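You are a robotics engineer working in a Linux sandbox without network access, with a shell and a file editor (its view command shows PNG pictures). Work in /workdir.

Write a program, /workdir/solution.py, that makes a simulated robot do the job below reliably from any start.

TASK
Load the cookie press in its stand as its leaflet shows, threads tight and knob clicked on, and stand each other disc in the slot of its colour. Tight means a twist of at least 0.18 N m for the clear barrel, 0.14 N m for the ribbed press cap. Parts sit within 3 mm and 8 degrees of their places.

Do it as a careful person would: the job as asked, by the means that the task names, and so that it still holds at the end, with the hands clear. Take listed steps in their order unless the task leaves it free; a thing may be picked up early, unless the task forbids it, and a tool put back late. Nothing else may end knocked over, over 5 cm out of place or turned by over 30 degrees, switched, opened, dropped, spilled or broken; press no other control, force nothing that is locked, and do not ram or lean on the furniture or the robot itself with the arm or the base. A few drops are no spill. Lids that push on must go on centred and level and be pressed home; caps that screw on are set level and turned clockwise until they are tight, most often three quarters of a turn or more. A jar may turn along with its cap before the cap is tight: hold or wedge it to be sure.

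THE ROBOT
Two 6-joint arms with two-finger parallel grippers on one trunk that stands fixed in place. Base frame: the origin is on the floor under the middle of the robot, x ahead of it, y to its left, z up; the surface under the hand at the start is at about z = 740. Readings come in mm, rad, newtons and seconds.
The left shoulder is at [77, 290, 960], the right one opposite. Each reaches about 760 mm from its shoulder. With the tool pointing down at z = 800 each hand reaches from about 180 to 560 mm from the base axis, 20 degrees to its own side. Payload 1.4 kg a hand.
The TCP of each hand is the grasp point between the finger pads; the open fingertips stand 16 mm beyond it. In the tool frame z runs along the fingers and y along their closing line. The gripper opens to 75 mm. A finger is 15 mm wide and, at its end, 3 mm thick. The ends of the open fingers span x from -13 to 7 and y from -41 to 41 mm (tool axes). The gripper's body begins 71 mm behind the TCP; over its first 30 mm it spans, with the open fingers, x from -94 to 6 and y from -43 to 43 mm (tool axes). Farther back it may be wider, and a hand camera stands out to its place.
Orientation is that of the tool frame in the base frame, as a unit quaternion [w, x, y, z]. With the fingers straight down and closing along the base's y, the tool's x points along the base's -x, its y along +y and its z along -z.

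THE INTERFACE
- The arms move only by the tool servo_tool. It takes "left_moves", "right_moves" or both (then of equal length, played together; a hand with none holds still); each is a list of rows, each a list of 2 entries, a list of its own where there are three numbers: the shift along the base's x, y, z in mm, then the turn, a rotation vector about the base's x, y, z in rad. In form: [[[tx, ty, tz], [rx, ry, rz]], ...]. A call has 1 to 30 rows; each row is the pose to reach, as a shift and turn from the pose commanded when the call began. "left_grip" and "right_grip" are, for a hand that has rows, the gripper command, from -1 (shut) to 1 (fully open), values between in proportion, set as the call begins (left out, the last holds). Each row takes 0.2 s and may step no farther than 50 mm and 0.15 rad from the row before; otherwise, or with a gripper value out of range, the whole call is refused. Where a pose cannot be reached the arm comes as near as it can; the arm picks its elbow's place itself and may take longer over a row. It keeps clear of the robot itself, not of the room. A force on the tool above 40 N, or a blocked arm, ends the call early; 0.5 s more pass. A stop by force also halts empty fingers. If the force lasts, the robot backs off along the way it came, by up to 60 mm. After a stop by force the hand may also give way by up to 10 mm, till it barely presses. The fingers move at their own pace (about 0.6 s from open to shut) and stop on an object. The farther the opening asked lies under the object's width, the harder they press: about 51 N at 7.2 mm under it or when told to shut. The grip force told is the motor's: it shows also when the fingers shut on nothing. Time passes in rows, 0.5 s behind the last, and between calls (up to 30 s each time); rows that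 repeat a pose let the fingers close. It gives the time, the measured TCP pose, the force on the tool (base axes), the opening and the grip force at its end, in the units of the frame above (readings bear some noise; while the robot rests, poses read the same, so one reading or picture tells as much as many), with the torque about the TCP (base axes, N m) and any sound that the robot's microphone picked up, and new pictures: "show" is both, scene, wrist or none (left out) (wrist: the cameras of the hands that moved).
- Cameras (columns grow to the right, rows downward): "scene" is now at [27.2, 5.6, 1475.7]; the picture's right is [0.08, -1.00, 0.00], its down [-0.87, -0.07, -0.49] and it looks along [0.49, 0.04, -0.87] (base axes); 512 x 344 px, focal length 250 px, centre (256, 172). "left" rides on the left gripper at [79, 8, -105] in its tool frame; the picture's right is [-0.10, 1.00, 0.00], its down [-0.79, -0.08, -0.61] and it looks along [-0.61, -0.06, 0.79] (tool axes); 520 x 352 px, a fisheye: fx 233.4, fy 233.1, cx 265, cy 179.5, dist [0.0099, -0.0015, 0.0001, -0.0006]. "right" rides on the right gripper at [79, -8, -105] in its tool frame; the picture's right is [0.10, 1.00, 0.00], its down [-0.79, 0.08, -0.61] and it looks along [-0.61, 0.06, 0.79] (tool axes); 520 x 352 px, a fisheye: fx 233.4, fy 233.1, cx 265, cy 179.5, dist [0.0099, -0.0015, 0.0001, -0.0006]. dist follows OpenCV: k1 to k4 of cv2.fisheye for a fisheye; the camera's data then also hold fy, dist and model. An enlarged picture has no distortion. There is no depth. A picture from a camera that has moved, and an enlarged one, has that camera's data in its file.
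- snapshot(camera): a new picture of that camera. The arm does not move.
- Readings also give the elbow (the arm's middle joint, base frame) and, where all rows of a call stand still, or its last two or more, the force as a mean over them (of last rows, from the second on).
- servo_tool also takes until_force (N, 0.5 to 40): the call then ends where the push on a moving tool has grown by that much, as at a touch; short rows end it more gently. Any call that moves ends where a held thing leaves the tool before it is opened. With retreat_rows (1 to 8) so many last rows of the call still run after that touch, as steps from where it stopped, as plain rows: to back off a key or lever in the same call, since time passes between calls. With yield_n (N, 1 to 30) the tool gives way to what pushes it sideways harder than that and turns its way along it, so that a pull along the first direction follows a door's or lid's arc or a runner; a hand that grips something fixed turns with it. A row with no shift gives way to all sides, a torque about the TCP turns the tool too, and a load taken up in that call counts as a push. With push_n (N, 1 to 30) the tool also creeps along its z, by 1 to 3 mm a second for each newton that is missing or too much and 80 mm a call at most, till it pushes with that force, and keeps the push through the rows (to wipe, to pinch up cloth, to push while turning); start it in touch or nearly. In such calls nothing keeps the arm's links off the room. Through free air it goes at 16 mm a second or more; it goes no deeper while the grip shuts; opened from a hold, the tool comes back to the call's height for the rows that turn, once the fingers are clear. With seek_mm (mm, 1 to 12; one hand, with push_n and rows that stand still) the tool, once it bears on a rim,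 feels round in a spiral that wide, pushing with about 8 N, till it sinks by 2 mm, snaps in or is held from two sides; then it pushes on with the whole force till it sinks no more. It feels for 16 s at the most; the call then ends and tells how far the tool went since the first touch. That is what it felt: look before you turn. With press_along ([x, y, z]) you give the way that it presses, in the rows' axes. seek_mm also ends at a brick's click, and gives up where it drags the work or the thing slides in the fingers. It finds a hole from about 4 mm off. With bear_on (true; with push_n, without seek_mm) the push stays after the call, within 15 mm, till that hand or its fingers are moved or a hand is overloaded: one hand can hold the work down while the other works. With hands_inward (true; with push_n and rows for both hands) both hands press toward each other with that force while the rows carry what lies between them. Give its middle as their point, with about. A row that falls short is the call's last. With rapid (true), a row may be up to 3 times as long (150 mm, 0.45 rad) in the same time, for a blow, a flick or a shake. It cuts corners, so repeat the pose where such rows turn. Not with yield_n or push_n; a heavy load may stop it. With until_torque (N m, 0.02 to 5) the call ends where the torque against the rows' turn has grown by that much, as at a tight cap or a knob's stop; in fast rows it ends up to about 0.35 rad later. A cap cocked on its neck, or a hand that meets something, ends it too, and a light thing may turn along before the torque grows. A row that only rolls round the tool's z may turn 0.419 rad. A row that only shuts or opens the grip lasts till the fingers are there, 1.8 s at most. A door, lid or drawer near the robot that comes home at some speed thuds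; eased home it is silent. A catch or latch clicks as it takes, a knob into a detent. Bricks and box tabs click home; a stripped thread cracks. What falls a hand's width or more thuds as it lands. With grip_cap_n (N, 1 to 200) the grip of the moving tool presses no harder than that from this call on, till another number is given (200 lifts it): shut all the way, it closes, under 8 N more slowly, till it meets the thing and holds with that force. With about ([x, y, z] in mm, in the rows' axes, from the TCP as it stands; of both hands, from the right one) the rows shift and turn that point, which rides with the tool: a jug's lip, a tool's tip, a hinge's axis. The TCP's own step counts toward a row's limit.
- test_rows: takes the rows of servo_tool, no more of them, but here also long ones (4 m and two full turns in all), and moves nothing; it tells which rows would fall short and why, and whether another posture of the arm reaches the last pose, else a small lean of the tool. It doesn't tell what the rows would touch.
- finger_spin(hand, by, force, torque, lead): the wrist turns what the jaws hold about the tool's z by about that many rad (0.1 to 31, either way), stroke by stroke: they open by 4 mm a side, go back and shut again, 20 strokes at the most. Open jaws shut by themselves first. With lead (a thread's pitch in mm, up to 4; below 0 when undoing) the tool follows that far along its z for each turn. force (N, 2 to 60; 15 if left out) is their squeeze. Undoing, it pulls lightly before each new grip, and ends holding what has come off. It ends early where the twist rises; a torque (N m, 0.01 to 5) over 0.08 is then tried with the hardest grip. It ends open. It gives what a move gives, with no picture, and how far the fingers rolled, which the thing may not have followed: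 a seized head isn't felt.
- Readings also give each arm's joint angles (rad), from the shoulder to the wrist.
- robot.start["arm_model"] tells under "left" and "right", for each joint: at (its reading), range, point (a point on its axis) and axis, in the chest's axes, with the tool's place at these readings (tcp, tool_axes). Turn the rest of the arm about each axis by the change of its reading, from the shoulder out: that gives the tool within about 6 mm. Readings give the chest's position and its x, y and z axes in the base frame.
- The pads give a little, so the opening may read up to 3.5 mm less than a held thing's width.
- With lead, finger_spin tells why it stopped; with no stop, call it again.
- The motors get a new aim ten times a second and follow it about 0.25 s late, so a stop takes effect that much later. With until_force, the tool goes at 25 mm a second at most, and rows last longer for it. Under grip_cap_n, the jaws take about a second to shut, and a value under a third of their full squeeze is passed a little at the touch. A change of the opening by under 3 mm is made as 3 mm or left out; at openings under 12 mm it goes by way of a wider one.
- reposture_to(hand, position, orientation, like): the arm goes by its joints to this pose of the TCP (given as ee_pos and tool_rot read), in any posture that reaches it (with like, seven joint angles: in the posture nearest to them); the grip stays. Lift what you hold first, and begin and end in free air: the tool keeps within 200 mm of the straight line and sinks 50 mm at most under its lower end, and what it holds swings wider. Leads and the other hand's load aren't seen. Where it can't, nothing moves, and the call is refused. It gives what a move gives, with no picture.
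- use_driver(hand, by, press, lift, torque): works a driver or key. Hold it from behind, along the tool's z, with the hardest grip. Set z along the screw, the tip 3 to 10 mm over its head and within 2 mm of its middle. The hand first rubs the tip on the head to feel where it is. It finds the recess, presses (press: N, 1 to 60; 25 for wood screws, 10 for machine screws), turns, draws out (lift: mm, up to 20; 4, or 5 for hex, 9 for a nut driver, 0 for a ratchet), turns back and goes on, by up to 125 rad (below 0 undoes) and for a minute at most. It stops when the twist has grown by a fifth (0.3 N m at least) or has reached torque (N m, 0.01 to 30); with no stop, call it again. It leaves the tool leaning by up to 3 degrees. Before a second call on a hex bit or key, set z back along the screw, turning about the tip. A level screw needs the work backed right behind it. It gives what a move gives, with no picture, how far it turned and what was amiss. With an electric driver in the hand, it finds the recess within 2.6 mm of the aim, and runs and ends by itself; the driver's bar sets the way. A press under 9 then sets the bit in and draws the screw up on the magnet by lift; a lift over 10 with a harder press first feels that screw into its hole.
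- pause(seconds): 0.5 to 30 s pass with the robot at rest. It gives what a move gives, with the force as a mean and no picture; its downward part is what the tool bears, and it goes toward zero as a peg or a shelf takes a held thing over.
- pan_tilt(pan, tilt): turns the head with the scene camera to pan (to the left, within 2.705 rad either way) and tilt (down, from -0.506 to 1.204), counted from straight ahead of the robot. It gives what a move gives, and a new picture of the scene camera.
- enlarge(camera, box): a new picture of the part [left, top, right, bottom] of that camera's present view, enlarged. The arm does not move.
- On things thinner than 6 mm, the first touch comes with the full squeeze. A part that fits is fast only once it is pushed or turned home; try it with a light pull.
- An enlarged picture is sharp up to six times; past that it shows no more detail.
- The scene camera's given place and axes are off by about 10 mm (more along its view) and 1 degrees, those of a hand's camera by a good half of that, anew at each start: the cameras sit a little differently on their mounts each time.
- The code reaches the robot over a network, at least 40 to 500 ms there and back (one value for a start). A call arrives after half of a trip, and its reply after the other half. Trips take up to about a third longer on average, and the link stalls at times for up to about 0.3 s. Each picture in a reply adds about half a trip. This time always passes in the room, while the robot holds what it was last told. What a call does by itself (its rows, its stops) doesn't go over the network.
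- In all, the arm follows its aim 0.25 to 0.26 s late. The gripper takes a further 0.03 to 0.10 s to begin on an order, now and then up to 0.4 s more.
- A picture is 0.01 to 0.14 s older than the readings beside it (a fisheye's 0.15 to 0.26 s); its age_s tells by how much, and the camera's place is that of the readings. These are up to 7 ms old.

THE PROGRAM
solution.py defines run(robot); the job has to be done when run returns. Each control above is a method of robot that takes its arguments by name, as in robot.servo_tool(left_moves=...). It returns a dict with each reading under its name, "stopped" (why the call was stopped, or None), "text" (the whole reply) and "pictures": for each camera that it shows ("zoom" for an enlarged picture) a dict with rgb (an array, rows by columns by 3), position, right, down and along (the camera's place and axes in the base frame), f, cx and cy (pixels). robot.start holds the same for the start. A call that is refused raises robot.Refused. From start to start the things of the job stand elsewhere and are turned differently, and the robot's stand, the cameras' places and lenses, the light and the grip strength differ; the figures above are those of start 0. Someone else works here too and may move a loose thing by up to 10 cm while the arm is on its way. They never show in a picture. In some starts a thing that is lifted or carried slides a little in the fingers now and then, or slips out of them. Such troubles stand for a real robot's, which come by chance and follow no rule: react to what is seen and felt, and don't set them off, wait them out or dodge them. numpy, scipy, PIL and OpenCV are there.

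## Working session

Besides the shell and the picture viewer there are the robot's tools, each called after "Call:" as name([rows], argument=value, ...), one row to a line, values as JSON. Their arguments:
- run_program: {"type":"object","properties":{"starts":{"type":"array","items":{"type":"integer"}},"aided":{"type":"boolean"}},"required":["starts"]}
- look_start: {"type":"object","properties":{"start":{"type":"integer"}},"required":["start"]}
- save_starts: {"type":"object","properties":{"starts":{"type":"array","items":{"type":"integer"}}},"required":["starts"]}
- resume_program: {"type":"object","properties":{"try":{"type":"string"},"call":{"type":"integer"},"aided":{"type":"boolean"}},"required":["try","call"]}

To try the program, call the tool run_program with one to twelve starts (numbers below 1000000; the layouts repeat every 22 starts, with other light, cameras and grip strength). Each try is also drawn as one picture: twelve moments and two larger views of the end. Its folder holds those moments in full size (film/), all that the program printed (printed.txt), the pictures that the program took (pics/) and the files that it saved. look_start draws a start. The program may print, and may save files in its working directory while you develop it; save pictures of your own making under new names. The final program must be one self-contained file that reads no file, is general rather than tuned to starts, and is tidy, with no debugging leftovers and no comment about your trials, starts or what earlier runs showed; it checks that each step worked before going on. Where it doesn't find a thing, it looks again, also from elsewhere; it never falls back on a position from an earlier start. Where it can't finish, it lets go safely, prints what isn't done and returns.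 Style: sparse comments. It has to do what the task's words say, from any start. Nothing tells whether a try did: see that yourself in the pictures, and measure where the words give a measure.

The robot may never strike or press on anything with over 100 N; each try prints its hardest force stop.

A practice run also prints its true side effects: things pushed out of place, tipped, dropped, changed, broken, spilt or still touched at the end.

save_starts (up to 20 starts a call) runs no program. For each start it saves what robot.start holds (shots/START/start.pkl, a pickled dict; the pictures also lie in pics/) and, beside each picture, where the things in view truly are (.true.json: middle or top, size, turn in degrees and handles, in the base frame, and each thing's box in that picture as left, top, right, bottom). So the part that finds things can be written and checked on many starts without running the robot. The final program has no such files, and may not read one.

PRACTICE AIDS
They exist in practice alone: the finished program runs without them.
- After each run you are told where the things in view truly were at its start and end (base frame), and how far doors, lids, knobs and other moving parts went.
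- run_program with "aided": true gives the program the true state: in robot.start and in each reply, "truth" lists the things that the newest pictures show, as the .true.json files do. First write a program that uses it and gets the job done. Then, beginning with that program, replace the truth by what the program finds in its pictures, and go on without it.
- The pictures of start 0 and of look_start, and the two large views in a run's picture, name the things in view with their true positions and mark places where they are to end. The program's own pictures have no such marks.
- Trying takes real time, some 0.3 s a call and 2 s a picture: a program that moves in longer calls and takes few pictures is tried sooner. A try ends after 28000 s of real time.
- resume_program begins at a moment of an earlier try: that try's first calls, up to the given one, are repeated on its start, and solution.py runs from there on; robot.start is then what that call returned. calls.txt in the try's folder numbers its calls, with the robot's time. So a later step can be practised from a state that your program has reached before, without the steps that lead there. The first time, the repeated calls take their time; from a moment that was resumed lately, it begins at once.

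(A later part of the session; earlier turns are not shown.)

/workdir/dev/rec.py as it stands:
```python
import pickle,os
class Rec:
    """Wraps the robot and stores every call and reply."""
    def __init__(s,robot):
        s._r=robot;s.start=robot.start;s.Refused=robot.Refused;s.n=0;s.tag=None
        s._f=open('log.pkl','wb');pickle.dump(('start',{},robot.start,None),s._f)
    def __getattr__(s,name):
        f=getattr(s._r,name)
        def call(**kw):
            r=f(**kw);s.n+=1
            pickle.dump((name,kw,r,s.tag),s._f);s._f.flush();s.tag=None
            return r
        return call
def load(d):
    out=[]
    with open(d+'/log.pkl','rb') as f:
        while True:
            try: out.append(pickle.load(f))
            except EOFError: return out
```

```bash
cd /workdir; ls; ls src dev runs; wc -l src/*.py dev/*.py; cat solution.py
```

```text
dev
pics
runs
shots
solution.py
src
start0
dev:
__pycache__
b1.py
b2.py
b3.py
bundle.py
err.py
fing.py
fric.py
fric2.py
kin0.py
mont.py
reach.py
rec.py
rect.py
standfit.py
truth.py
x0.py
x1.py

runs:
002_start1
003_start0
005_start0
006_start0
007_start15
007_start17
008_start16
008_start5
008_start7
009_start1
009_start12
009_start14
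009_start17
009_start2
009_start20
009_start21
009_start3
009_start4
009_start6
009_start8
009_start9

src:
__pycache__
arm.py
cam.py
fit.py
kin.py
shape.py
  282 src/arm.py
   44 src/cam.py
  225 src/fit.py
   89 src/kin.py
  170 src/shape.py
   13 dev/b1.py
   27 dev/b2.py
   25 dev/b3.py
   58 dev/bundle.py
   28 dev/err.py
   24 dev/fing.py
   13 dev/fric.py
   15 dev/fric2.py
   17 dev/kin0.py
   14 dev/mont.py
   26 dev/reach.py
   19 dev/rec.py
   20 dev/rect.py
   61 dev/standfit.py
    6 dev/truth.py
   32 dev/x0.py
   31 dev/x1.py
 1239 total
import sys;sys.path[:0]=['/workdir/src','/workdir/dev']
from arm import *
from rec import Rec
import time
np.set_printoptions(precision=2,suppress=True,linewidth=200)
def run(robot):
    robot=Rec(robot);B=Belief();t0=time.time()
    A={s:Arm(robot,s,B) for s in('left','right')}
    for a in A.values():
        a.sync();print(a.reply['text'].split('\n')[0],a.reply['text'].split('\n')[-5:-3],between(a.command,fk(a.side,a.q)[0]))
        print('fingers',a.find_fingers(),a.mount[:3,3])
        a.swing([np.array([a.sign*1.2,-0.25,0.3,-0.12,0,0])]);print(a.tool()[:3,3],a.reply['stopped'])
    r=robot.pan_tilt(pan=0,tilt=1.03)
    for box in([40,75,280,236],[232,75,472,236]): robot.enlarge(camera='scene',box=box)
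    t=[t for t in r['truth']+robot.start['truth'] if 'stand' in t['name']][0]
    B.reset_stand(pose([*t['centre'][:2],740],rz(np.radians(t['yaw']))));S=stand_shape()
    print('t',time.time()-t0)
    for a in A.values():
        c=B.stand()[:3,3];d=c-SH[a.side];az=np.degrees(np.arctan2(d[1],d[0]));u=rz(np.radians(az))[:,0];dist=np.hypot(*d[:2])
        park=a.q
        for yaw,tilt in((0,15),(55,15),(-55,15)):
            p=SH[a.side]+u*min(dist,450);p[2]=890
            T=pose(p,hand(az+yaw,tilt));q,sp=a.joints(T)
            a.swing([q]);e=between(a.tool(),T)[:3]
            v=a.wide();S0,up=B.sight(a.camera,B.stand,np.zeros((6,6)))
            f=search(S,[v],B.stand(),S0,a.blocks(),turns=(0,-4,4) if yaw==0 else (0,))
            before=a.tool()
            if f.support>.5: up(f)
            print(a.side,'spare',round(sp),'e',e,f'sup {f.support:.2f} {f.count}','shift',between(before,a.tool())[:3],np.degrees(between(before,a.tool())[3:]))
        print(np.degrees(a.errors()[0]),B.x[Belief.ARM[a.side]+12:][:3],B.x[42:])
        p[2]=870;p-=20*u;T=pose(p,hand(az,15));a.swing([a.joints(T)[0]]);rng=np.random.default_rng(1);E=[]
        for i in range(4):
            T=pose(p+[*rng.normal(0,2,2),-8*(i%2)],hand(az+rng.normal(0,1),15))
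            o=[]
            for k in range(3): a.go(T);o.append(between(a.tool(),T)[:3])
            print(' ',np.array(o).ravel().round(1))
        print('lag',a.lag.ravel()*1000)
        a.swing([park])
    print('t',time.time()-t0)
```

```bash
cd /workdir; cat src/kin.py src/cam.py src/fit.py
```

```text
import numpy as np
from scipy.spatial.transform import Rotation

UP = np.array([0.0, 0.0, 1.0])
DOWN = np.diag([-1.0, 1.0, -1.0])


def rot(v):
    return Rotation.from_rotvec(v).as_matrix()


def rotvec(R):
    return Rotation.from_matrix(R).as_rotvec()


def pose(p=(0, 0, 0), R=None):
    T = np.eye(4)
    T[:3, 3] = p
    if R is not None:
        T[:3, :3] = R
    return T


def inv(T):
    return pose(-T[:3, :3].T @ T[:3, 3], T[:3, :3].T)


def apply(T, P):
    return np.asarray(P, float) @ T[:3, :3].T + T[:3, 3]


def rx(a):
    c, s = np.cos(a), np.sin(a)
    return np.array([[1, 0, 0], [0, c, -s], [0, s, c]])


def ry(a):
    c, s = np.cos(a), np.sin(a)
    return np.array([[c, 0, s], [0, 1, 0], [-s, 0, c]])


def rz(a):
    c, s = np.cos(a), np.sin(a)
    return np.array([[c, -s, 0], [s, c, 0], [0, 0, 1]])


def hand(yaw, tilt):
    return rz(np.radians(yaw)) @ ry(-np.radians(tilt)) @ DOWN


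UPPER, FORE, WRIST = 264.0, np.hypot(245, 60), 74.0
BEND = np.arctan2(60, 245)
TCP = np.array([44.0, 0.0, 166.3])
SH = {'left': np.array([60., 300, 960]), 'right': np.array([60., -300, 960])}


def fk(side, q):
    """q: swing, shoulder, elbow, pitch, yaw, roll; all zero with upper arm upright, forearm level, tool down."""
    R = rz(q[0])
    p = SH[side] + R @ [20, 0, 0]
    pts, axes = [SH[side], p], [UP, R[:, 1]]
    for a, link in zip(q[1:4], ([0, 0, UPPER], [245, 0, 60], [0, 0, -WRIST])):
        R = R @ ry(a)
        p = p + R @ link
        pts.append(p)
        axes.append(R[:, 1])
    axes[4] = R[:, 0]
    R = R @ rx(q[4])
    pts.append(p)
    axes.append(R[:, 2])
    R = R @ rz(q[5]) @ DOWN
    return pose(p + R @ TCP, R), np.array(pts), np.array(axes)


def ik(side, T):
    R = T[:3, :3]
    w = T[:3, 3] - R @ TCP - SH[side]
    q0 = np.arctan2(w[1], w[0])
    M = rz(-q0) @ R @ DOWN
    q4 = -np.arcsin(np.clip(M[1, 2], -1, 1))
    pitch = np.arctan2(M[0, 2], M[2, 2])
    q5 = np.arctan2(M[1, 0], M[1, 1])
    r = np.hypot(w[0], w[1]) - 20 + WRIST * np.sin(pitch)
    h = w[2] + WRIST * np.cos(pitch)
    d = np.hypot(r, h)
    inner = np.arccos(np.clip((UPPER**2 + FORE**2 - d * d) / (2 * UPPER * FORE), -1, 1))
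    q1 = np.arctan2(r, h) - np.arccos(np.clip((UPPER**2 + d * d - FORE**2) / (2 * UPPER * d), -1, 1))
    q2 = np.pi / 2 + BEND - inner
    return np.array([q0, q1, q2, pitch - q1 - q2, q4, q5]), UPPER + FORE - d
from kin import *
import cv2


class View:
    """A picture with its lens; T is the camera's pose in whatever frame the caller works in."""

    def __init__(self, pic, T=None):
        self.rgb = np.asarray(pic['rgb'])
        self.f, self.fy = pic['f'], pic.get('fy', pic['f'])
        self.c = np.array([pic['cx'], pic['cy']]) - 0.5
        self.k = pic['dist'] if pic.get('model') == 'fisheye' else None
        u, _, vt = np.linalg.svd(np.array([pic['right'], pic['down'], pic['along']]).T)
        self.T = pose(pic['position'], u @ vt) if T is None else T
        self.h, self.w = self.rgb.shape[:2]

    def lens(self, P):
        x, y, z = P[..., 0], P[..., 1], P[..., 2]
        if self.k is None:
            s = 1 / np.maximum(z, 1.0)
        else:
            r = np.hypot(x, y) + 1e-9
            t = np.arctan2(r, z)
            s = t * (1 + np.polyval([*self.k[::-1], 0], t * t)) / r
        return np.stack([self.f * s * x, self.fy * s * y], -1) + self.c

    def px(self, P):
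        return self.lens(apply(inv(self.T), P))

    def rays(self, uv):
        m = (np.asarray(uv, float) - self.c) / [self.f, self.fy]
        if self.k is None:
            d = np.concatenate([m, np.ones_like(m[..., :1])], -1)
        else:
            r = np.linalg.norm(m, axis=-1, keepdims=True) + 1e-9
            t = r
            for _ in range(4):
                t = r / (1 + np.polyval([*self.k[::-1], 0], t * t))
            d = np.concatenate([m / r * np.sin(t), np.cos(t)], -1)
        return d / np.linalg.norm(d, axis=-1, keepdims=True) @ self.T[:3, :3].T

    def hit(self, uv, z):
        d = self.rays(uv)
        return self.T[:3, 3] + d * ((z - self.T[2, 3]) / d[..., 2:])
from cam import *
from scipy.spatial import ConvexHull

# colour directions in which the inner side of an edge stands out
BRIGHT = np.array([1, 1, 1]) / 1.7
DARK = -BRIGHT
RED = np.array([1, -2, 1]) / 2.0
GREEN = -RED
WARM = np.array([1, 0, -1]) / 1.2
COOL = -WARM
ANY = np.zeros(3)


def edge(P, along, out, colour, weight=1.0):
    """Rows of: point, tangent, outward direction, colour direction, weight."""
    P = np.atleast_2d(P)
    return np.hstack([P] + [np.broadcast_to(np.asarray(a, float), (len(P), k))
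                            for a, k in ((along, 3), (out, 3), (colour, 3), (weight, 1))])


def line(a, b, out, colour, n=8, weight=1.0):
    a, b = np.asarray(a, float), np.asarray(b, float)
    t = np.linspace(0.08, 0.92, n)[:, None]
    return edge(a + t * (b - a), (b - a) / np.linalg.norm(b - a), out, colour, weight)


def outline(corners, colour, n=8, weight=1.0):
    c = np.asarray(corners, float)
    return np.vstack([line(a, b, np.cross(b - a, UP) / np.linalg.norm(b - a), colour, n, weight)
                      for a, b in zip(c, np.roll(c, -1, 0))])


def spokes(n, start=0.0):
    a = start + np.arange(n) * 2 * np.pi / n
    return np.stack([np.cos(a), np.sin(a), 0 * a], 1)


def circle(r, z, colour, n=48, at=(0, 0), weight=1.0):
    u = spokes(n)
    return edge(r * u + [*at, z], np.cross(UP, u), u, colour, weight)


def hexagon(flats, z, at=(0, 0)):
    return spokes(6, np.pi / 6) * flats / np.sqrt(3) + [*at, z]


def flanks(r, z0, z1, eye, colour, n=10, weight=1.0):
    """The two outlines of an upright cylinder as seen from eye."""
    d = max(np.hypot(*eye[:2]), r * 1.001)
    rows = []
    for s in (-1, 1):
        u = spokes(1, np.arctan2(eye[1], eye[0]) + s * np.arccos(r / d))[0]
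        rows.append(line(r * u + z0 * UP, r * u + z1 * UP, u, colour, n, weight))
    return np.vstack(rows)


def moved(T, E):
    R = T[:3, :3]
    return np.hstack([apply(T, E[:, :3]), E[:, 3:6] @ R.T, E[:, 6:9] @ R.T, E[:, 9:]])


def solid(points):
    return np.unique(ConvexHull(points).equations.round(5), axis=0)


def prism(corners, z0, z1):
    return solid(np.array([[c[0], c[1], z] for c in corners for z in (z0, z1)]))


def drum(r, z0, z1):
    return prism(spokes(20) * r, z0, z1)


def placed(T, solids):
    return [s @ inv(T) for s in solids]


def hidden(P, eye, solids):
    out = np.zeros(len(P), bool)
    for s in solids:
        a = s[:, :3] @ eye + s[:, 3]
        b = (P - eye) @ s[:, :3].T
        t = -a / np.where(np.abs(b) < 1e-9, 1e-9, b)
        enter = np.where(b < 0, t, 0).max(1)
        leave = np.where(b >= 0, t, 1).min(1)
        out |= np.maximum(enter, 0) < np.minimum(leave, 1)
    return out


def in_picture(view, T, E, blocks):
    """The edges of a part at T that the view can see, with their pixels and pixel normals."""
    eye = view.T[:3, 3]
    C = inv(view.T) @ T
    Pc = apply(C, E[:, :3])
    uv = view.lens(Pc)
    ok = (uv > 3).all(1) & (uv < [view.w - 4, view.h - 4]).all(1) & (Pc[:, 2] > 0.5 * np.linalg.norm(Pc, axis=1))
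    ok[ok] = ~hidden(apply(T, E[ok, :3]), eye, blocks)
    E, Pc, uv = E[ok], Pc[ok], uv[ok]
    d = view.lens(Pc + 0.2 * E[:, 3:6] @ C[:3, :3].T) - uv
    n = np.stack([d[:, 1], -d[:, 0]], 1) / (np.linalg.norm(d, axis=1, keepdims=True) + 1e-9)
    n *= np.sign(((view.lens(Pc + 0.2 * E[:, 6:9] @ C[:3, :3].T) - uv) * n).sum(1, keepdims=True) + 1e-12)
    return E, uv, n


def smooth(view, sigma):
    key = round(sigma, 1)
    store = view.__dict__.setdefault('blurred', {})
    if key not in store:
        store[key] = cv2.GaussianBlur(view.rgb.astype(np.float32), (0, 0), key)
    return store[key]


def sample(image, uv):
    flat = uv.reshape(-1, 2).astype(np.float32)
    pad = -len(flat) % 256
    grid = np.vstack([flat, np.zeros((pad, 2), np.float32)]).reshape(-1, 256, 2)
    got = cv2.remap(image, grid, None, cv2.INTER_LINEAR, borderMode=cv2.BORDER_REPLICATE)
    return got.reshape(len(flat) + pad, -1)[:len(flat)].reshape(*uv.shape[:-1], -1)


def contrast(step, colour):
    """How well a colour step, inside less outside, suits each edge."""
    free = ~colour.any(-1)
    return np.where(free, np.linalg.norm(step, axis=-1) * 0.7, (step * colour).sum(-1))


def match(view, E, uv, n, reach):
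    """Offset in pixels along each normal to the likeliest edge, and that edge's strength."""
    s = np.arange(-np.ceil(reach) - 1.5, np.ceil(reach) + 1.6, 0.5)
    profile = sample(smooth(view, 0.6 if reach < 6 else 1.2), uv[:, None] + s[:, None] * n[:, None])
    g = contrast(profile[:, :-4] - profile[:, 4:], E[:, None, 9:12])
    s = s[2:-2]
    peak = (g[:, 1:-1] >= g[:, :-2]) & (g[:, 1:-1] > g[:, 2:])
    merit = np.where(peak, np.sqrt(np.maximum(g[:, 1:-1], 0)) * np.exp(-(s[1:-1] / reach)**2), 0)
    k = merit.argmax(1) + 1
    a, b, c = (g[np.arange(len(g)), k + j] for j in (-1, 0, 1))
    shift = np.clip(0.5 * (a - c) / np.minimum(a - 2 * b + c, -1e-6), -1, 1)
    return s[k] + 0.5 * shift, np.where(merit.max(1) > 0, b, 0)


def nudge(T, x):
    """T shifted by x[:3] and turned by x[3:] about its own origin, both in the outer frame."""
    return pose(T[:3, 3] + x[:3], rot(x[3:]) @ T[:3, :3])


def between(A, B):
    return np.r_[B[:3, 3] - A[:3, 3], rotvec(B[:3, :3] @ A[:3, :3].T)]


def spread(xy, z, tilt, yaw):
    return np.diag(np.array([xy, xy, z, *np.radians([tilt, tilt, yaw])])**2)


class Fix:
    def __init__(self, T, cov, support, count, rms):
        self.T, self.cov, self.support, self.count, self.rms = T, cov, support, count, rms


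def visible(shape, view, T, blocks):
    eye = apply(inv(T), view.T[:3, 3])
    E = shape.edges(eye)
    E = E[E[:, 12] > 0]
    return in_picture(view, T, E[~hidden(E[:, :3], eye, shape.solids)], blocks)


def refine(shape, views, T, prior, blocks=(), reaches=(4, 2.5, 1.5, 1.0, 0.6, 0.6), guess=None):
    """Fits a part's edges to pictures. reaches are search widths in mm; prior is the covariance about guess."""
    guess = T if guess is None else guess
    info0 = np.linalg.inv(prior)
    fix = Fix(T, prior, 0.0, 0, 9.0)
    for reach in reaches:
        J, r, w, scale = [], [], [], []
        for v in views:
            E, uv, n = visible(shape, v, T, blocks)
            if len(E) < 4:
                continue
            P = apply(T, E[:, :3])
            per_mm = v.f / np.median(np.linalg.norm(P - v.T[:3, 3], axis=1))
            width = max(reach * per_mm, 1.6)
            off, strength = match(v, E, uv, n, width)
            G = np.stack([((v.px(P + 0.1 * a) - uv) * n).sum(1) * 10 for a in np.eye(3)], 1)
            J.append(np.hstack([G, np.cross(P - T[:3, 3], G)]))
            r.append(off)
            w.append(E[:, 12] * np.clip((strength - 3) / 12, 0, 1))
            scale.append(np.full(len(E), width * 0.3))
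        if not J:
            return fix
        J, r, w, scale = map(np.concatenate, (J, r, w, scale))
        x = np.zeros(6)
        for _ in range(6):
            e = (r - J @ x) / scale
            k = w / (1 + e * e)**2 / scale**2 * 0.25
            info = J.T @ (J * k[:, None]) + info0
            x = np.linalg.solve(info, J.T @ (k * r) + info0 @ between(T, guess))
        T = nudge(T, x)
        good = (np.abs(e) < 1.5) & (w > 0.2)
        fix = Fix(T, np.linalg.inv(info), good.mean(), int(good.sum()),
                  float(np.sqrt(np.mean((e * scale)[good]**2))) if good.any() else 9.0)
    return fix


def slide(shape, view, T, radius, blocks=(), keep=3):
    """Poses, shifted across the line of sight by up to radius mm, at which the part's edges suit the picture best."""
    E, uv, n = visible(shape, view, T, blocks)
    if len(E) < 8:
        return []
    pick = np.linspace(0, len(E) - 1, min(len(E), 160)).astype(int)
    E, n = E[pick], n[pick]
    P = apply(T, E[:, :3])
    sight = P.mean(0) - view.T[:3, 3]
    depth = np.linalg.norm(sight)
    a = np.cross(sight, view.T[:3, 1])
    a /= np.linalg.norm(a)
    b = np.cross(sight / depth, a)
    step = max(radius / 14, 1.2 * depth / view.f)
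    grid = np.arange(-np.ceil(radius / step), np.ceil(radius / step) + 1) * step
    shifts = grid[:, None, None] * a + grid[None, :, None] * b
    uv = view.px(P + shifts[:, :, None])
    width = step * view.f / depth
    image = smooth(view, 0.6 * width)
    g = contrast(sample(image, uv - width * n) - sample(image, uv + width * n), E[:, 9:12])
    score = (np.tanh(g / 30) @ E[:, 12] / E[:, 12].sum()).astype(np.float32)
    tops = np.argwhere(score >= cv2.dilate(score, np.ones((5, 5))))
    tops = sorted(tops, key=lambda i: -score[tuple(i)])[:keep]
    return [(float(score[tuple(i)]), pose(shifts[tuple(i)]) @ T) for i in tops]
```

```bash
cd /workdir; cat src/shape.py src/arm.py
```

```text
from fit import *

BLUE = np.array([-0.3, 0, 1.2])
OLIVE = np.array([-1.4, 2.2, -0.8])


class Shape:
    """Edges and hiding solids of a part, about its upright z axis with the origin in its foot."""

    def __init__(self):
        self.fixed, self.creases, self.walls, self.solids = [], [], [], []

    def crease(self, E, n1, n2, inner=BRIGHT, weight=0.6):
        """An edge between two faces: an outline where only one is seen, a fold where both are."""
        faces = [np.broadcast_to(np.asarray(n, float), (len(E), 3)) for n in (n1, n2)]
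        self.creases.append((E, *faces, inner, weight))

    def rim(self, r, z, colour, side=(1, 0), top=(0, 1), inner=BRIGHT, weight=0.6, n=48):
        u = spokes(n)
        self.crease(circle(r, z, colour, n), u * side[0] + UP * side[1], u * top[0] + UP * top[1], inner, weight)

    def edges(self, eye):
        rows = list(self.fixed) + [flanks(r, z0, z1, eye, c, n) for r, z0, z1, c, n in self.walls]
        for E, n1, n2, inner, weight in self.creases:
            E = E.copy()
            a, b = (((eye - E[:, :3]) * n).sum(1) > 0 for n in (n1, n2))
            E[a != b, 6:9] = (n1 + n2)[a != b]
            E[a & b, 6:9] = (n1 - n2)[a & b]
            E[a & b, 9:12] = inner
            E[:, 12] *= np.where(a & b, weight, a | b)
            rows.append(E)
        return np.vstack(rows)


class Group:
    def __init__(self, members):
        self.members = members
        self.solids = [s for shape, T in members for s in placed(T, shape.solids)]

    def edges(self, eye):
        return np.vstack([moved(T, shape.edges(apply(inv(T), eye))) for shape, T in self.members])


def box_sides(shape, corners, z0, z1, colour, n, inner=BRIGHT, weight=0.6, foot=0.5):
    c = np.asarray(corners, float)[:, :2]
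    c = np.c_[c, np.zeros(len(c))]
    normals = np.cross(np.roll(c, -1, 0) - c, UP)
    normals /= np.linalg.norm(normals, axis=1, keepdims=True)
    for i, (a, b) in enumerate(zip(c, np.roll(c, -1, 0))):
        shape.crease(line(a + z1 * UP, b + z1 * UP, normals[i], colour, n), normals[i], UP, inner, weight)
        if foot:
            shape.crease(line(a + z0 * UP, b + z0 * UP, normals[i], colour, n, foot), normals[i], -UP, inner, weight)
            shape.crease(line(a + z0 * UP, a + z1 * UP, normals[i], colour, 4), normals[i], normals[i - 1], ANY, 0.3)


def ring_shape(flats=56.5, h=21., bore=24.6, ledge=6.5, hole=19.4):
    s = Shape()
    box_sides(s, hexagon(flats, 0), 0, h, RED, 8, weight=1.0)
    u = spokes(48)
    s.crease(circle(bore, h, ANY), -u, UP, BRIGHT, 1.0)
    s.fixed.append(circle(hole, ledge, ANY, 24, weight=0.3))
    a, b = spokes(12, np.pi / 6), spokes(12, np.pi / 3)
    outer = np.where(np.arange(12) % 2, flats / 2, flats / np.sqrt(3))[:, None] * a * 0.985
    inner = a * (bore + 1.2)
    s.solids = [prism([outer[i - 1], outer[i], inner[i], inner[i - 1]], 0.3, h - 0.3) for i in range(12)]
    return s


def disc_shape(colour, r=24., h=3., c=0.6):
    s = Shape()
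    s.rim(r - c, h, colour, (1, 1), weight=0.4)
    s.rim(r, h - c, colour, (1, 0), (1, 1), weight=0)
    s.rim(r, c, colour, (1, 0), (1, -1), weight=0)
    s.rim(r - c, 0, colour, (1, -1), (0, -1), weight=0)
    return s


def cap_shape(r=28.5, h=16.65, c=2., hole=6.33):
    s = Shape()
    s.rim(r - c, h, RED, (1, 1), inner=ANY, weight=0.4)
    s.rim(r, h - c, RED, (1, 0), (1, 1))
    s.rim(r, 0, RED, (1, 0), (0, -1), ANY)
    s.walls.append((r, 0, h - c, RED, 4))
    s.fixed.append(circle(hole, h, -RED, 16))
    s.solids = [drum(r - 2.5, 0.3, h - 0.5)]
    return s


def knob_shape(r=19., z0=14.3, z1=23.4, h=28., stem=11.6):
    s = Shape()
    s.rim(r, z1, DARK, (1, 0), (0.45, 1), weight=0.7)
    s.rim(r, z0, DARK, (1, 0), (0, -1), ANY)
    s.rim(stem, 0, DARK, (1, 0), (0, -1), ANY, n=32)
    s.walls += [(r, z0, z1, DARK, 4), (stem, 0, z0, DARK, 5)]
    s.solids = [drum(r - 0.4, z0 + 0.3, z1 - 0.3)]
    return s


def dough_shape(r=19.5, h=50., c=2.5):
    s = Shape()
    s.rim(r - c, h, OLIVE, (1, 1), weight=0.7)
    s.rim(r, h - c, OLIVE, (1, 0), (1, 1), weight=0.2)
    s.rim(r, c, OLIVE, (1, 0), (1, -1), weight=0)
    s.rim(r - c, 0, OLIVE, (1, -1), (0, -1), ANY)
    s.walls.append((r, c, h - c, OLIVE, 14))
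    return s


def piston_shape(r=20., foot=6.6, rod=6., neck=67., tip=4., h=78.):
    s = Shape()
    s.rim(r, foot, BLUE, weight=0.5)
    s.rim(r, 0, BLUE, (1, 0), (0, -1), ANY)
    s.walls += [(r, 0, foot, BLUE, 3), (rod, foot, neck, ANY, 16), (tip, neck + 1, h - 1, ANY, 5)]
    s.rim(rod, neck, ANY, (1, 0), (1, 1), ANY, n=16)
    s.rim(tip, h - 1, ANY, (1, 0), (1, 1), ANY, n=16)
    s.solids = [drum(rod - 0.2, foot, neck - 0.3), drum(tip - 0.2, neck, h - 1.3)]
    return s


def barrel_shape(r=24., bore=21., h=95.):
    s = Shape()
    s.rim(r, h, BLUE, inner=ANY, weight=0.4)
    s.rim(r, 0, BLUE, (1, 0), (0, -1), ANY, 0.4)
    s.fixed += [circle(bore, z, ANY, 32, weight=0.4) for z in (0, h)]
    s.walls += [(r, 10, h - 10, BLUE, 18), (bore, 10, h - 10, BLUE, 10)]
    return s


def finger_shape(width, xf=5., xb=-6., zt=15.6, x1=-21.3, z1=1., x2=-49., z2=-34., toe=2.34, t0=2.82, x3=5.1, z3=-11.1, t3=6.54,
                 x4=5.3, t4=15.06, gap=-0.12):
    s = Shape()
    for k in (-1, 1):
        def at(x, t, z):
            return [x, k * (width / 2 + gap + t + toe * (zt - z) / 60), z]
        s.fixed += [line(at(xb, 0, zt), at(x1, 0, z1), [-1, 0, 1], DARK, 10),
                    line(at(x1, 0, z1), at(x2, 0, z2), [-1, 0, 1], DARK, 10),
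                    line(at(xf, 0, zt), at(xb, 0, zt), [0, 0, 1], DARK, 6),
                    line(at(xf, 0, zt), at(xf, t0, zt), [0, 0, 1], DARK, 3),
                    line(at(xf, t0, zt), at(x3, t3, z3), [0, k, 0], DARK, 10),
                    line(at(x3, t3, z3), at(x4, t4, -34), [0, k, 0], DARK, 10)]
    return s


def rectangle(a, b, at=(0, 0)):
    return np.array([[-a, -b, 0], [a, -b, 0], [a, b, 0], [-a, b, 0]], float) + [*at, 0]


DECK, SOCKET = 22.0, np.array([-85.05, 0.0, 22.0])
SLOTS = 5.05 + 35.04 * np.arange(4)


def stand_shape():
    s = Shape()
    s.fixed = [outline(hexagon(68.3, 30, SOCKET[:2]), BRIGHT, 10), outline(hexagon(56.85, 30, SOCKET[:2]), DARK, 10)]
    for x, colour in zip(SLOTS, (WARM, RED, COOL, WARM)):
        s.fixed.append(circle(10.1, DECK, colour, 16, (x, -36)))
        s.fixed += [line([x + 2.6 * k, -22.7, DECK], [x + 2.6 * k, 22.7, DECK], [k, 0, 0], DARK, 6, 0.4)
                    for k in (-1, 1)]
    box_sides(s, rectangle(140, 48), 0, DECK, COOL, 14, weight=0.4, foot=0)
    return s


def finger_blocks(width):
    """What the hand hides, a little enlarged, in the tool frame."""
    tip = [(7, -1, 17.5), (-8, -1, 17.5), (7, 4.5, 17.5), (-8, 4.5, 17.5)]
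    knee = [(7, -0.5, -11), (-33, -0.5, -11), (7, 9, -11), (-33, 9, -11)]
    root = [(8, 0, -72), (-84, 0, -72), (8, 36, -72), (-84, 36, -72)]
    blocks = [solid([(x, k * (width / 2 + t), z) for x, t, z in part])
              for k in (-1, 1) for part in (tip + knee, knee + root)]
    return blocks + [prism(rectangle(55, 85, (-45, 0)), -150, -61)]
from shape import *

TABLE = 740.0
LOW = np.array([-2.3, -1.45, -1.5, -3.05, -1.48, -2.03])
HIGH = np.array([2.3, 2.0, 1.42, -0.06, 1.48, 2.03])
SAG = np.array([0.0, 0.0003, 0.002, 0.009, 0.009, 0.0])
PLAY = np.array([1.5, 1.0, 1.0, 2.5, 2.5, 3.0]) / 1000


class Trouble(Exception):
    """A step didn't come out as it should."""


def gravity(side, q):
    T, points, axes = fk(side, q)
    masses = [(1.0, (points[1] + points[2]) / 2, 2), (0.9, (points[2] + points[3]) / 2, 3), (0.4, points[3], 4),
              (0.35, points[4], 5), (0.75, points[4] + 70 * T[:3, 2], 6)]
    lever = np.array([sum(m * (c - points[j]) for m, c, k in masses if j < k) for j in range(6)])
    return 9.81e-3 * (np.cross(UP, lever) * axes).sum(1)


def jacobian(side, q):
    T, points, axes = fk(side, q)
    return np.vstack([np.cross(axes, T[:3, 3] - points).T, axes.T])


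def blend(A, B, t):
    return nudge(A, t * between(A, B))


class Belief:
    """Kalman filter over the errors of both arms and of the head camera, and over the stand's place."""
    ARM = {'left': 0, 'right': 18}
    HEAD, STAND = slice(36, 42), slice(42, 48)

    def __init__(self):
        arm = np.r_[np.radians([1.2, 0.8, 1.2, 2.5, 2.5, 2.5]), PLAY, 1, 1, 1, np.radians([0.4] * 3)]
        self.x = np.zeros(48)
        self.P = np.diag(np.r_[arm, arm, 10, 10, 14, np.radians([1.2] * 3), np.zeros(6)]**2)
        self.stand0 = None

    def stand(self, x=None):
        return nudge(self.stand0, (self.x if x is None else x)[self.STAND])

    def reset_stand(self, T):
        self.stand0 = T
        self.x[self.STAND] = 0
        self.P[self.STAND] = self.P[:, self.STAND] = 0
        self.P[self.STAND, self.STAND] = spread(30, 0.5, 0.05, 10)

    def loosen_stand(self, mm, degrees):
        self.P[self.STAND, self.STAND] += spread(mm, 0, 0, degrees)

    def travelled(self, side, dq):
        """Play in the joints is forgotten as they move."""
        i = self.ARM[side] + np.arange(6, 12)
        keep = np.exp(-np.abs(dq) / 0.08)
        self.x[i] *= keep
        self.P[i] *= keep[:, None]
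        self.P[:, i] *= keep
        self.P[i, i] += (1 - keep**2) * PLAY**2

    def sight(self, camera, place, own):
        """Prepares a sighting of a part at place(x), unsure by own. Gives its covariance and the update."""
        x0 = np.r_[self.x, np.zeros(6)]
        P = np.zeros((54, 54))
        P[:48, :48], P[48:, 48:] = self.P, own
        now = camera(x0)

        def linear(x):
            def seen(y):
                return now @ inv(camera(y)) @ nudge(place(y), y[48:])
            T = seen(x)
            return T, np.array([between(T, seen(x + d)) for d in 1e-4 * np.eye(54)]).T * 1e4

        H0 = linear(x0)[1]
        floor = spread(0.1, 0.1, 0.05, 0.05)
        S0 = H0 @ P @ H0.T + floor

        def update(fix):
            x = x0
            for _ in range(3):
                T, H = linear(x)
                S = H @ P @ H.T + floor
                K = P @ H.T @ np.linalg.inv(S)
                x = x0 + K @ (between(T, fix.T) + H @ (x - x0))
            gained = np.linalg.inv(fix.cov) - np.linalg.inv(S0)
            after = P - K @ (S - np.linalg.inv(np.linalg.inv(S) + gained)) @ K.T
            self.x, self.P = x[:48], (after + after.T)[:48, :48] / 2
            return nudge(place(x), x[48:])
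        return S0, update


class Arm:
    """One arm, moved and read in true coordinates."""

    def __init__(self, robot, side, belief):
        self.robot, self.side, self.belief = robot, side, belief
        self.sign = 1 if side == 'left' else -1
        self.q = self.command = None
        self.take(robot.start)
        self.lens = View(robot.start['pictures'][side])
        self.mount = inv(self.read) @ self.lens.T
        self.lag = np.array([1, -1])[:, None] * np.array([6, 14, 12, 11, 9, 8]) / 1000
        self.way = np.zeros(6)
        self.ready = False

    def take(self, reply):
        w, *xyz = reply[self.side + '_tool_rot']
        self.read = pose(reply[self.side + '_ee_pos'], Rotation.from_quat([*xyz, w]).as_matrix())
        a = np.delete(reply[self.side + '_joint angles'], 2) - np.pi / 2 * np.array([0, 0, 1, 1, 1, 0])
        q = a * [-self.sign, 1, 1, 1, self.sign, self.sign]
        J = jacobian(self.side, q)[:3]
        q = q + J.T @ np.linalg.solve(J @ J.T + 200**2 * np.eye(3), self.read[:3, 3] - fk(self.side, q)[0][:3, 3])
        if self.q is not None:
            self.belief.travelled(self.side, q - self.q)
        self.q, self.width, self.reply = q, reply[self.side + '_width'], reply
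        self.bend = SAG * gravity(self.side, q)
        return reply

    def errors(self, x=None):
        e = (self.belief.x if x is None else x)[Belief.ARM[self.side]:][:18]
        return e[:6] + e[6:12], pose(e[12:15], rot(e[15:]))

    def tool(self, x=None):
        offset, end = self.errors(x)
        return fk(self.side, self.q + self.bend + offset)[0] @ end

    def camera(self, x=None):
        return self.tool(x) @ self.mount

    def tool_at(self, q):
        offset, end = self.errors()
        return fk(self.side, q + SAG * gravity(self.side, q) + offset)[0] @ end

    def joints(self, T):
        """Joint readings that put the tool truly at T, and the reach left over in mm."""
        offset, end = self.errors()
        q, spare = ik(self.side, T @ inv(end))
        return q - offset - SAG * gravity(self.side, q - offset), spare

    def to_read(self, direction):
        return fk(self.side, self.q)[0][:3, :3] @ self.tool()[:3, :3].T @ direction

    def sync(self):
        """Makes the commanded pose known again."""
        T = fk(self.side, self.q)[0]
        x, y, z, w = Rotation.from_matrix(T[:3, :3]).as_quat()
        like = np.insert(self.q * [-self.sign, 1, 1, 1, self.sign, self.sign]
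                         + np.pi / 2 * np.array([0, 0, 1, 1, 1, 0]), 2, 0)
        try:
            self.take(self.robot.reposture_to(hand=self.side, position=T[:3, 3].tolist(),
                                              orientation=[float(a) for a in (w, x, y, z)], like=like.tolist()))
        except self.robot.Refused:
            pass
        self.command = T

    def send(self, poses, grip=None, **options):
        start = fk(self.side, self.q)[0] if self.command is None else self.command
        rows = [between(start, T).reshape(2, 3).tolist() for T in poses]
        if grip is not None:
            options[self.side + '_grip'] = float(np.clip(grip / 37.5 - 1, -1, 1))
        reply = self.take(self.robot.servo_tool(**{self.side + '_moves': rows}, **options))
        kept = self.command is not None and not reply['stopped'] and 'out of reach' not in reply['text']
        self.command = poses[-1] if kept and 'push_n' not in options else None
        return reply

    def follow(self, path, hold=0, free=True, **options):
        """Runs through joint readings, one a row, leading each joint by the lag that its friction causes."""
        start = self.command if self.command is not None else fk(self.side, self.q)[0]
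        lead, last, poses = ik(self.side, start)[0] - self.q, self.q, [start]
        band = self.lag[0] - self.lag[1]
        if np.abs(lead).max() > 0.15:
            lead = np.zeros(6)
        origin = self.q
        for q in path:
            lead = np.clip(lead + (q - last) * band / 0.003, self.lag[1], self.lag[0])
            self.way = np.clip(self.way + (q - last) / 0.006, -1, 1)
            T, last = fk(self.side, np.clip(q + lead, LOW - 0.02, HIGH + 0.02))[0], q
            step = between(poses[-1], T)
            n = int(max(np.linalg.norm(step[:3]) / 48, np.linalg.norm(step[3:]) / 0.145)) + 1
            poses += [blend(poses[-1], T, k / n) for k in range(1, n + 1)]
        poses = poses[1:] + poses[-1:] * hold
        while poses:
            batch, poses = poses[:30], poses[30:]
            known = self.command is not None
            reply = self.send(batch, **options)
            if reply['stopped'] or 'out of reach' in reply['text']:
                return reply
            if not known and poses:
                shift = fk(self.side, self.q)[0]
                poses = [nudge(T, between(batch[-1], shift)) for T in poses]
        if free and self.command is not None:
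            for j in np.flatnonzero((np.abs(self.q - origin) > 0.008) & (np.abs(self.way) > 0.99)):
                k = int(self.way[j] < 0)
                self.lag[k, j] += 0.35 * np.clip(last[j] + lead[j] - self.q[j] - self.lag[k, j], -0.01, 0.01)
            self.lag[0] = np.maximum(self.lag[0], self.lag[1] + 0.004)
        return reply

    def straight(self, goals, step=12.0, turn=0.06):
        """Joint readings along straight lines through true poses."""
        path, last = [], self.tool()
        for T in goals:
            d = between(last, T)
            n = int(max(np.linalg.norm(d[:3]) / step, np.linalg.norm(d[3:]) / turn)) + 1
            path += [self.joints(blend(last, T, k / n))[0] for k in range(1, n + 1)]
            last = T
        return path

    def go(self, *goals, step=12.0, turn=0.06, **options):
        return self.follow(self.straight(goals, step, turn), **options)

    def swing(self, stops, pace=1.0, **options):
        """Through joint readings by the joints, easing in and out."""
        fine = [self.q]
        for q in stops:
            fine += list(np.linspace(fine[-1], q, 21)[1:])
        poses = [fk(self.side, q)[0] for q in fine]
        steps = np.array([between(a, b) for a, b in zip(poses, poses[1:])])
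        cost = np.r_[0, np.cumsum(np.maximum(np.linalg.norm(steps[:, :3], axis=1) / 40,
                                             np.linalg.norm(steps[:, 3:], axis=1) / 0.13) + 1e-6)] / pace
        n = int(cost[-1]) + 2
        ease = np.minimum(np.minimum(np.arange(n) + 1, n - np.arange(n)) / 2, 1)
        at = np.cumsum(ease) / ease.sum() * cost[-1]
        return self.follow(np.array([np.interp(at, cost, a) for a in np.array(fine).T]).T, **options)

    def miss(self, T):
        d = between(self.tool(), T)
        return np.linalg.norm(d[:3]) + 30 * np.linalg.norm(d[3:])

    def settle(self, T, within=0.8, tries=3, **options):
        for _ in range(tries):
            if self.miss(T) <= within:
                break
            self.go(T, **options)
        return self.miss(T)

    def grip(self, width, rows=1, **options):
        start = fk(self.side, self.q)[0] if self.command is None else self.command
        return self.send([start] * rows, grip=width, **options)

    def view(self, picture):
        return View(picture, self.camera())

    def wide(self):
        return self.view(self.take(self.robot.snapshot(camera=self.side))['pictures'][self.side])

    def close_up(self, points, least=90):
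        """An enlarged picture that holds these points of the base frame."""
        self.lens.T = self.camera()
        uv = self.lens.px(np.atleast_2d(points))
        half = np.clip(np.ptp(uv, axis=0).max() / 2 + 10, least / 2, 140)
        middle = np.clip((uv.min(0) + uv.max(0)) / 2, half, [self.lens.w - half, self.lens.h - half])
        box = np.r_[middle - half, middle + half].round().tolist()
        return self.view(self.robot.enlarge(camera=self.side, box=box)['pictures']['zoom'])

    def blocks(self):
        return placed(self.tool(), finger_blocks(self.width))

    def find_fingers(self):
        """Finds the fingers in the hand's own picture, which tells where its camera truly sits."""
        shape, tool = finger_shape(self.width), self.tool()
        view = self.close_up(apply(tool, [[0, -55, -25], [0, 55, -25], [0, 0, 35]]))
        starts = [s for depth in (-12, -6, 0, 6, 12)
                  for s in slide(shape, view, pose(depth * view.T[:3, 2]) @ tool, 16, keep=1)]
        fixes = [refine(shape, [view], T, spread(6, 6, 0.6, 0.6), reaches=(3, 2, 1, 0.6, 0.4, 0.4), guess=tool)
                 for _, T in sorted(starts, key=lambda s: -s[0])[:3]]
        best = max(fixes, key=lambda f: f.count)
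        if best.support > 0.7:
            self.mount = inv(best.T) @ view.T
        return best.support > 0.7


def search(shape, views, T, prior, blocks=(), radius=None, turns=(0,)):
    """Fits a part that may be some way off its expected pose T."""
    radius = radius or float(np.clip(3 * np.sqrt(np.linalg.eigvalsh(prior[:3, :3])[-1]), 4, 60))
    starts = sorted((s for a in turns for s in slide(shape, views[0], T @ pose(R=rz(np.radians(a))), radius, blocks, 2)),
                    key=lambda s: -s[0])
    reaches = [r for r in (6, 4, 2.5) if r < radius / 3] + [1.8, 1.2, 0.8, 0.5, 0.5]
    fixes = [refine(shape, views, S, prior, blocks, reaches, T)
             for score, S in starts[:3] if score > 0.7 * starts[0][0]]
    return max(fixes, key=lambda f: f.count, default=Fix(T, prior, 0.0, 0, 9.0))
```

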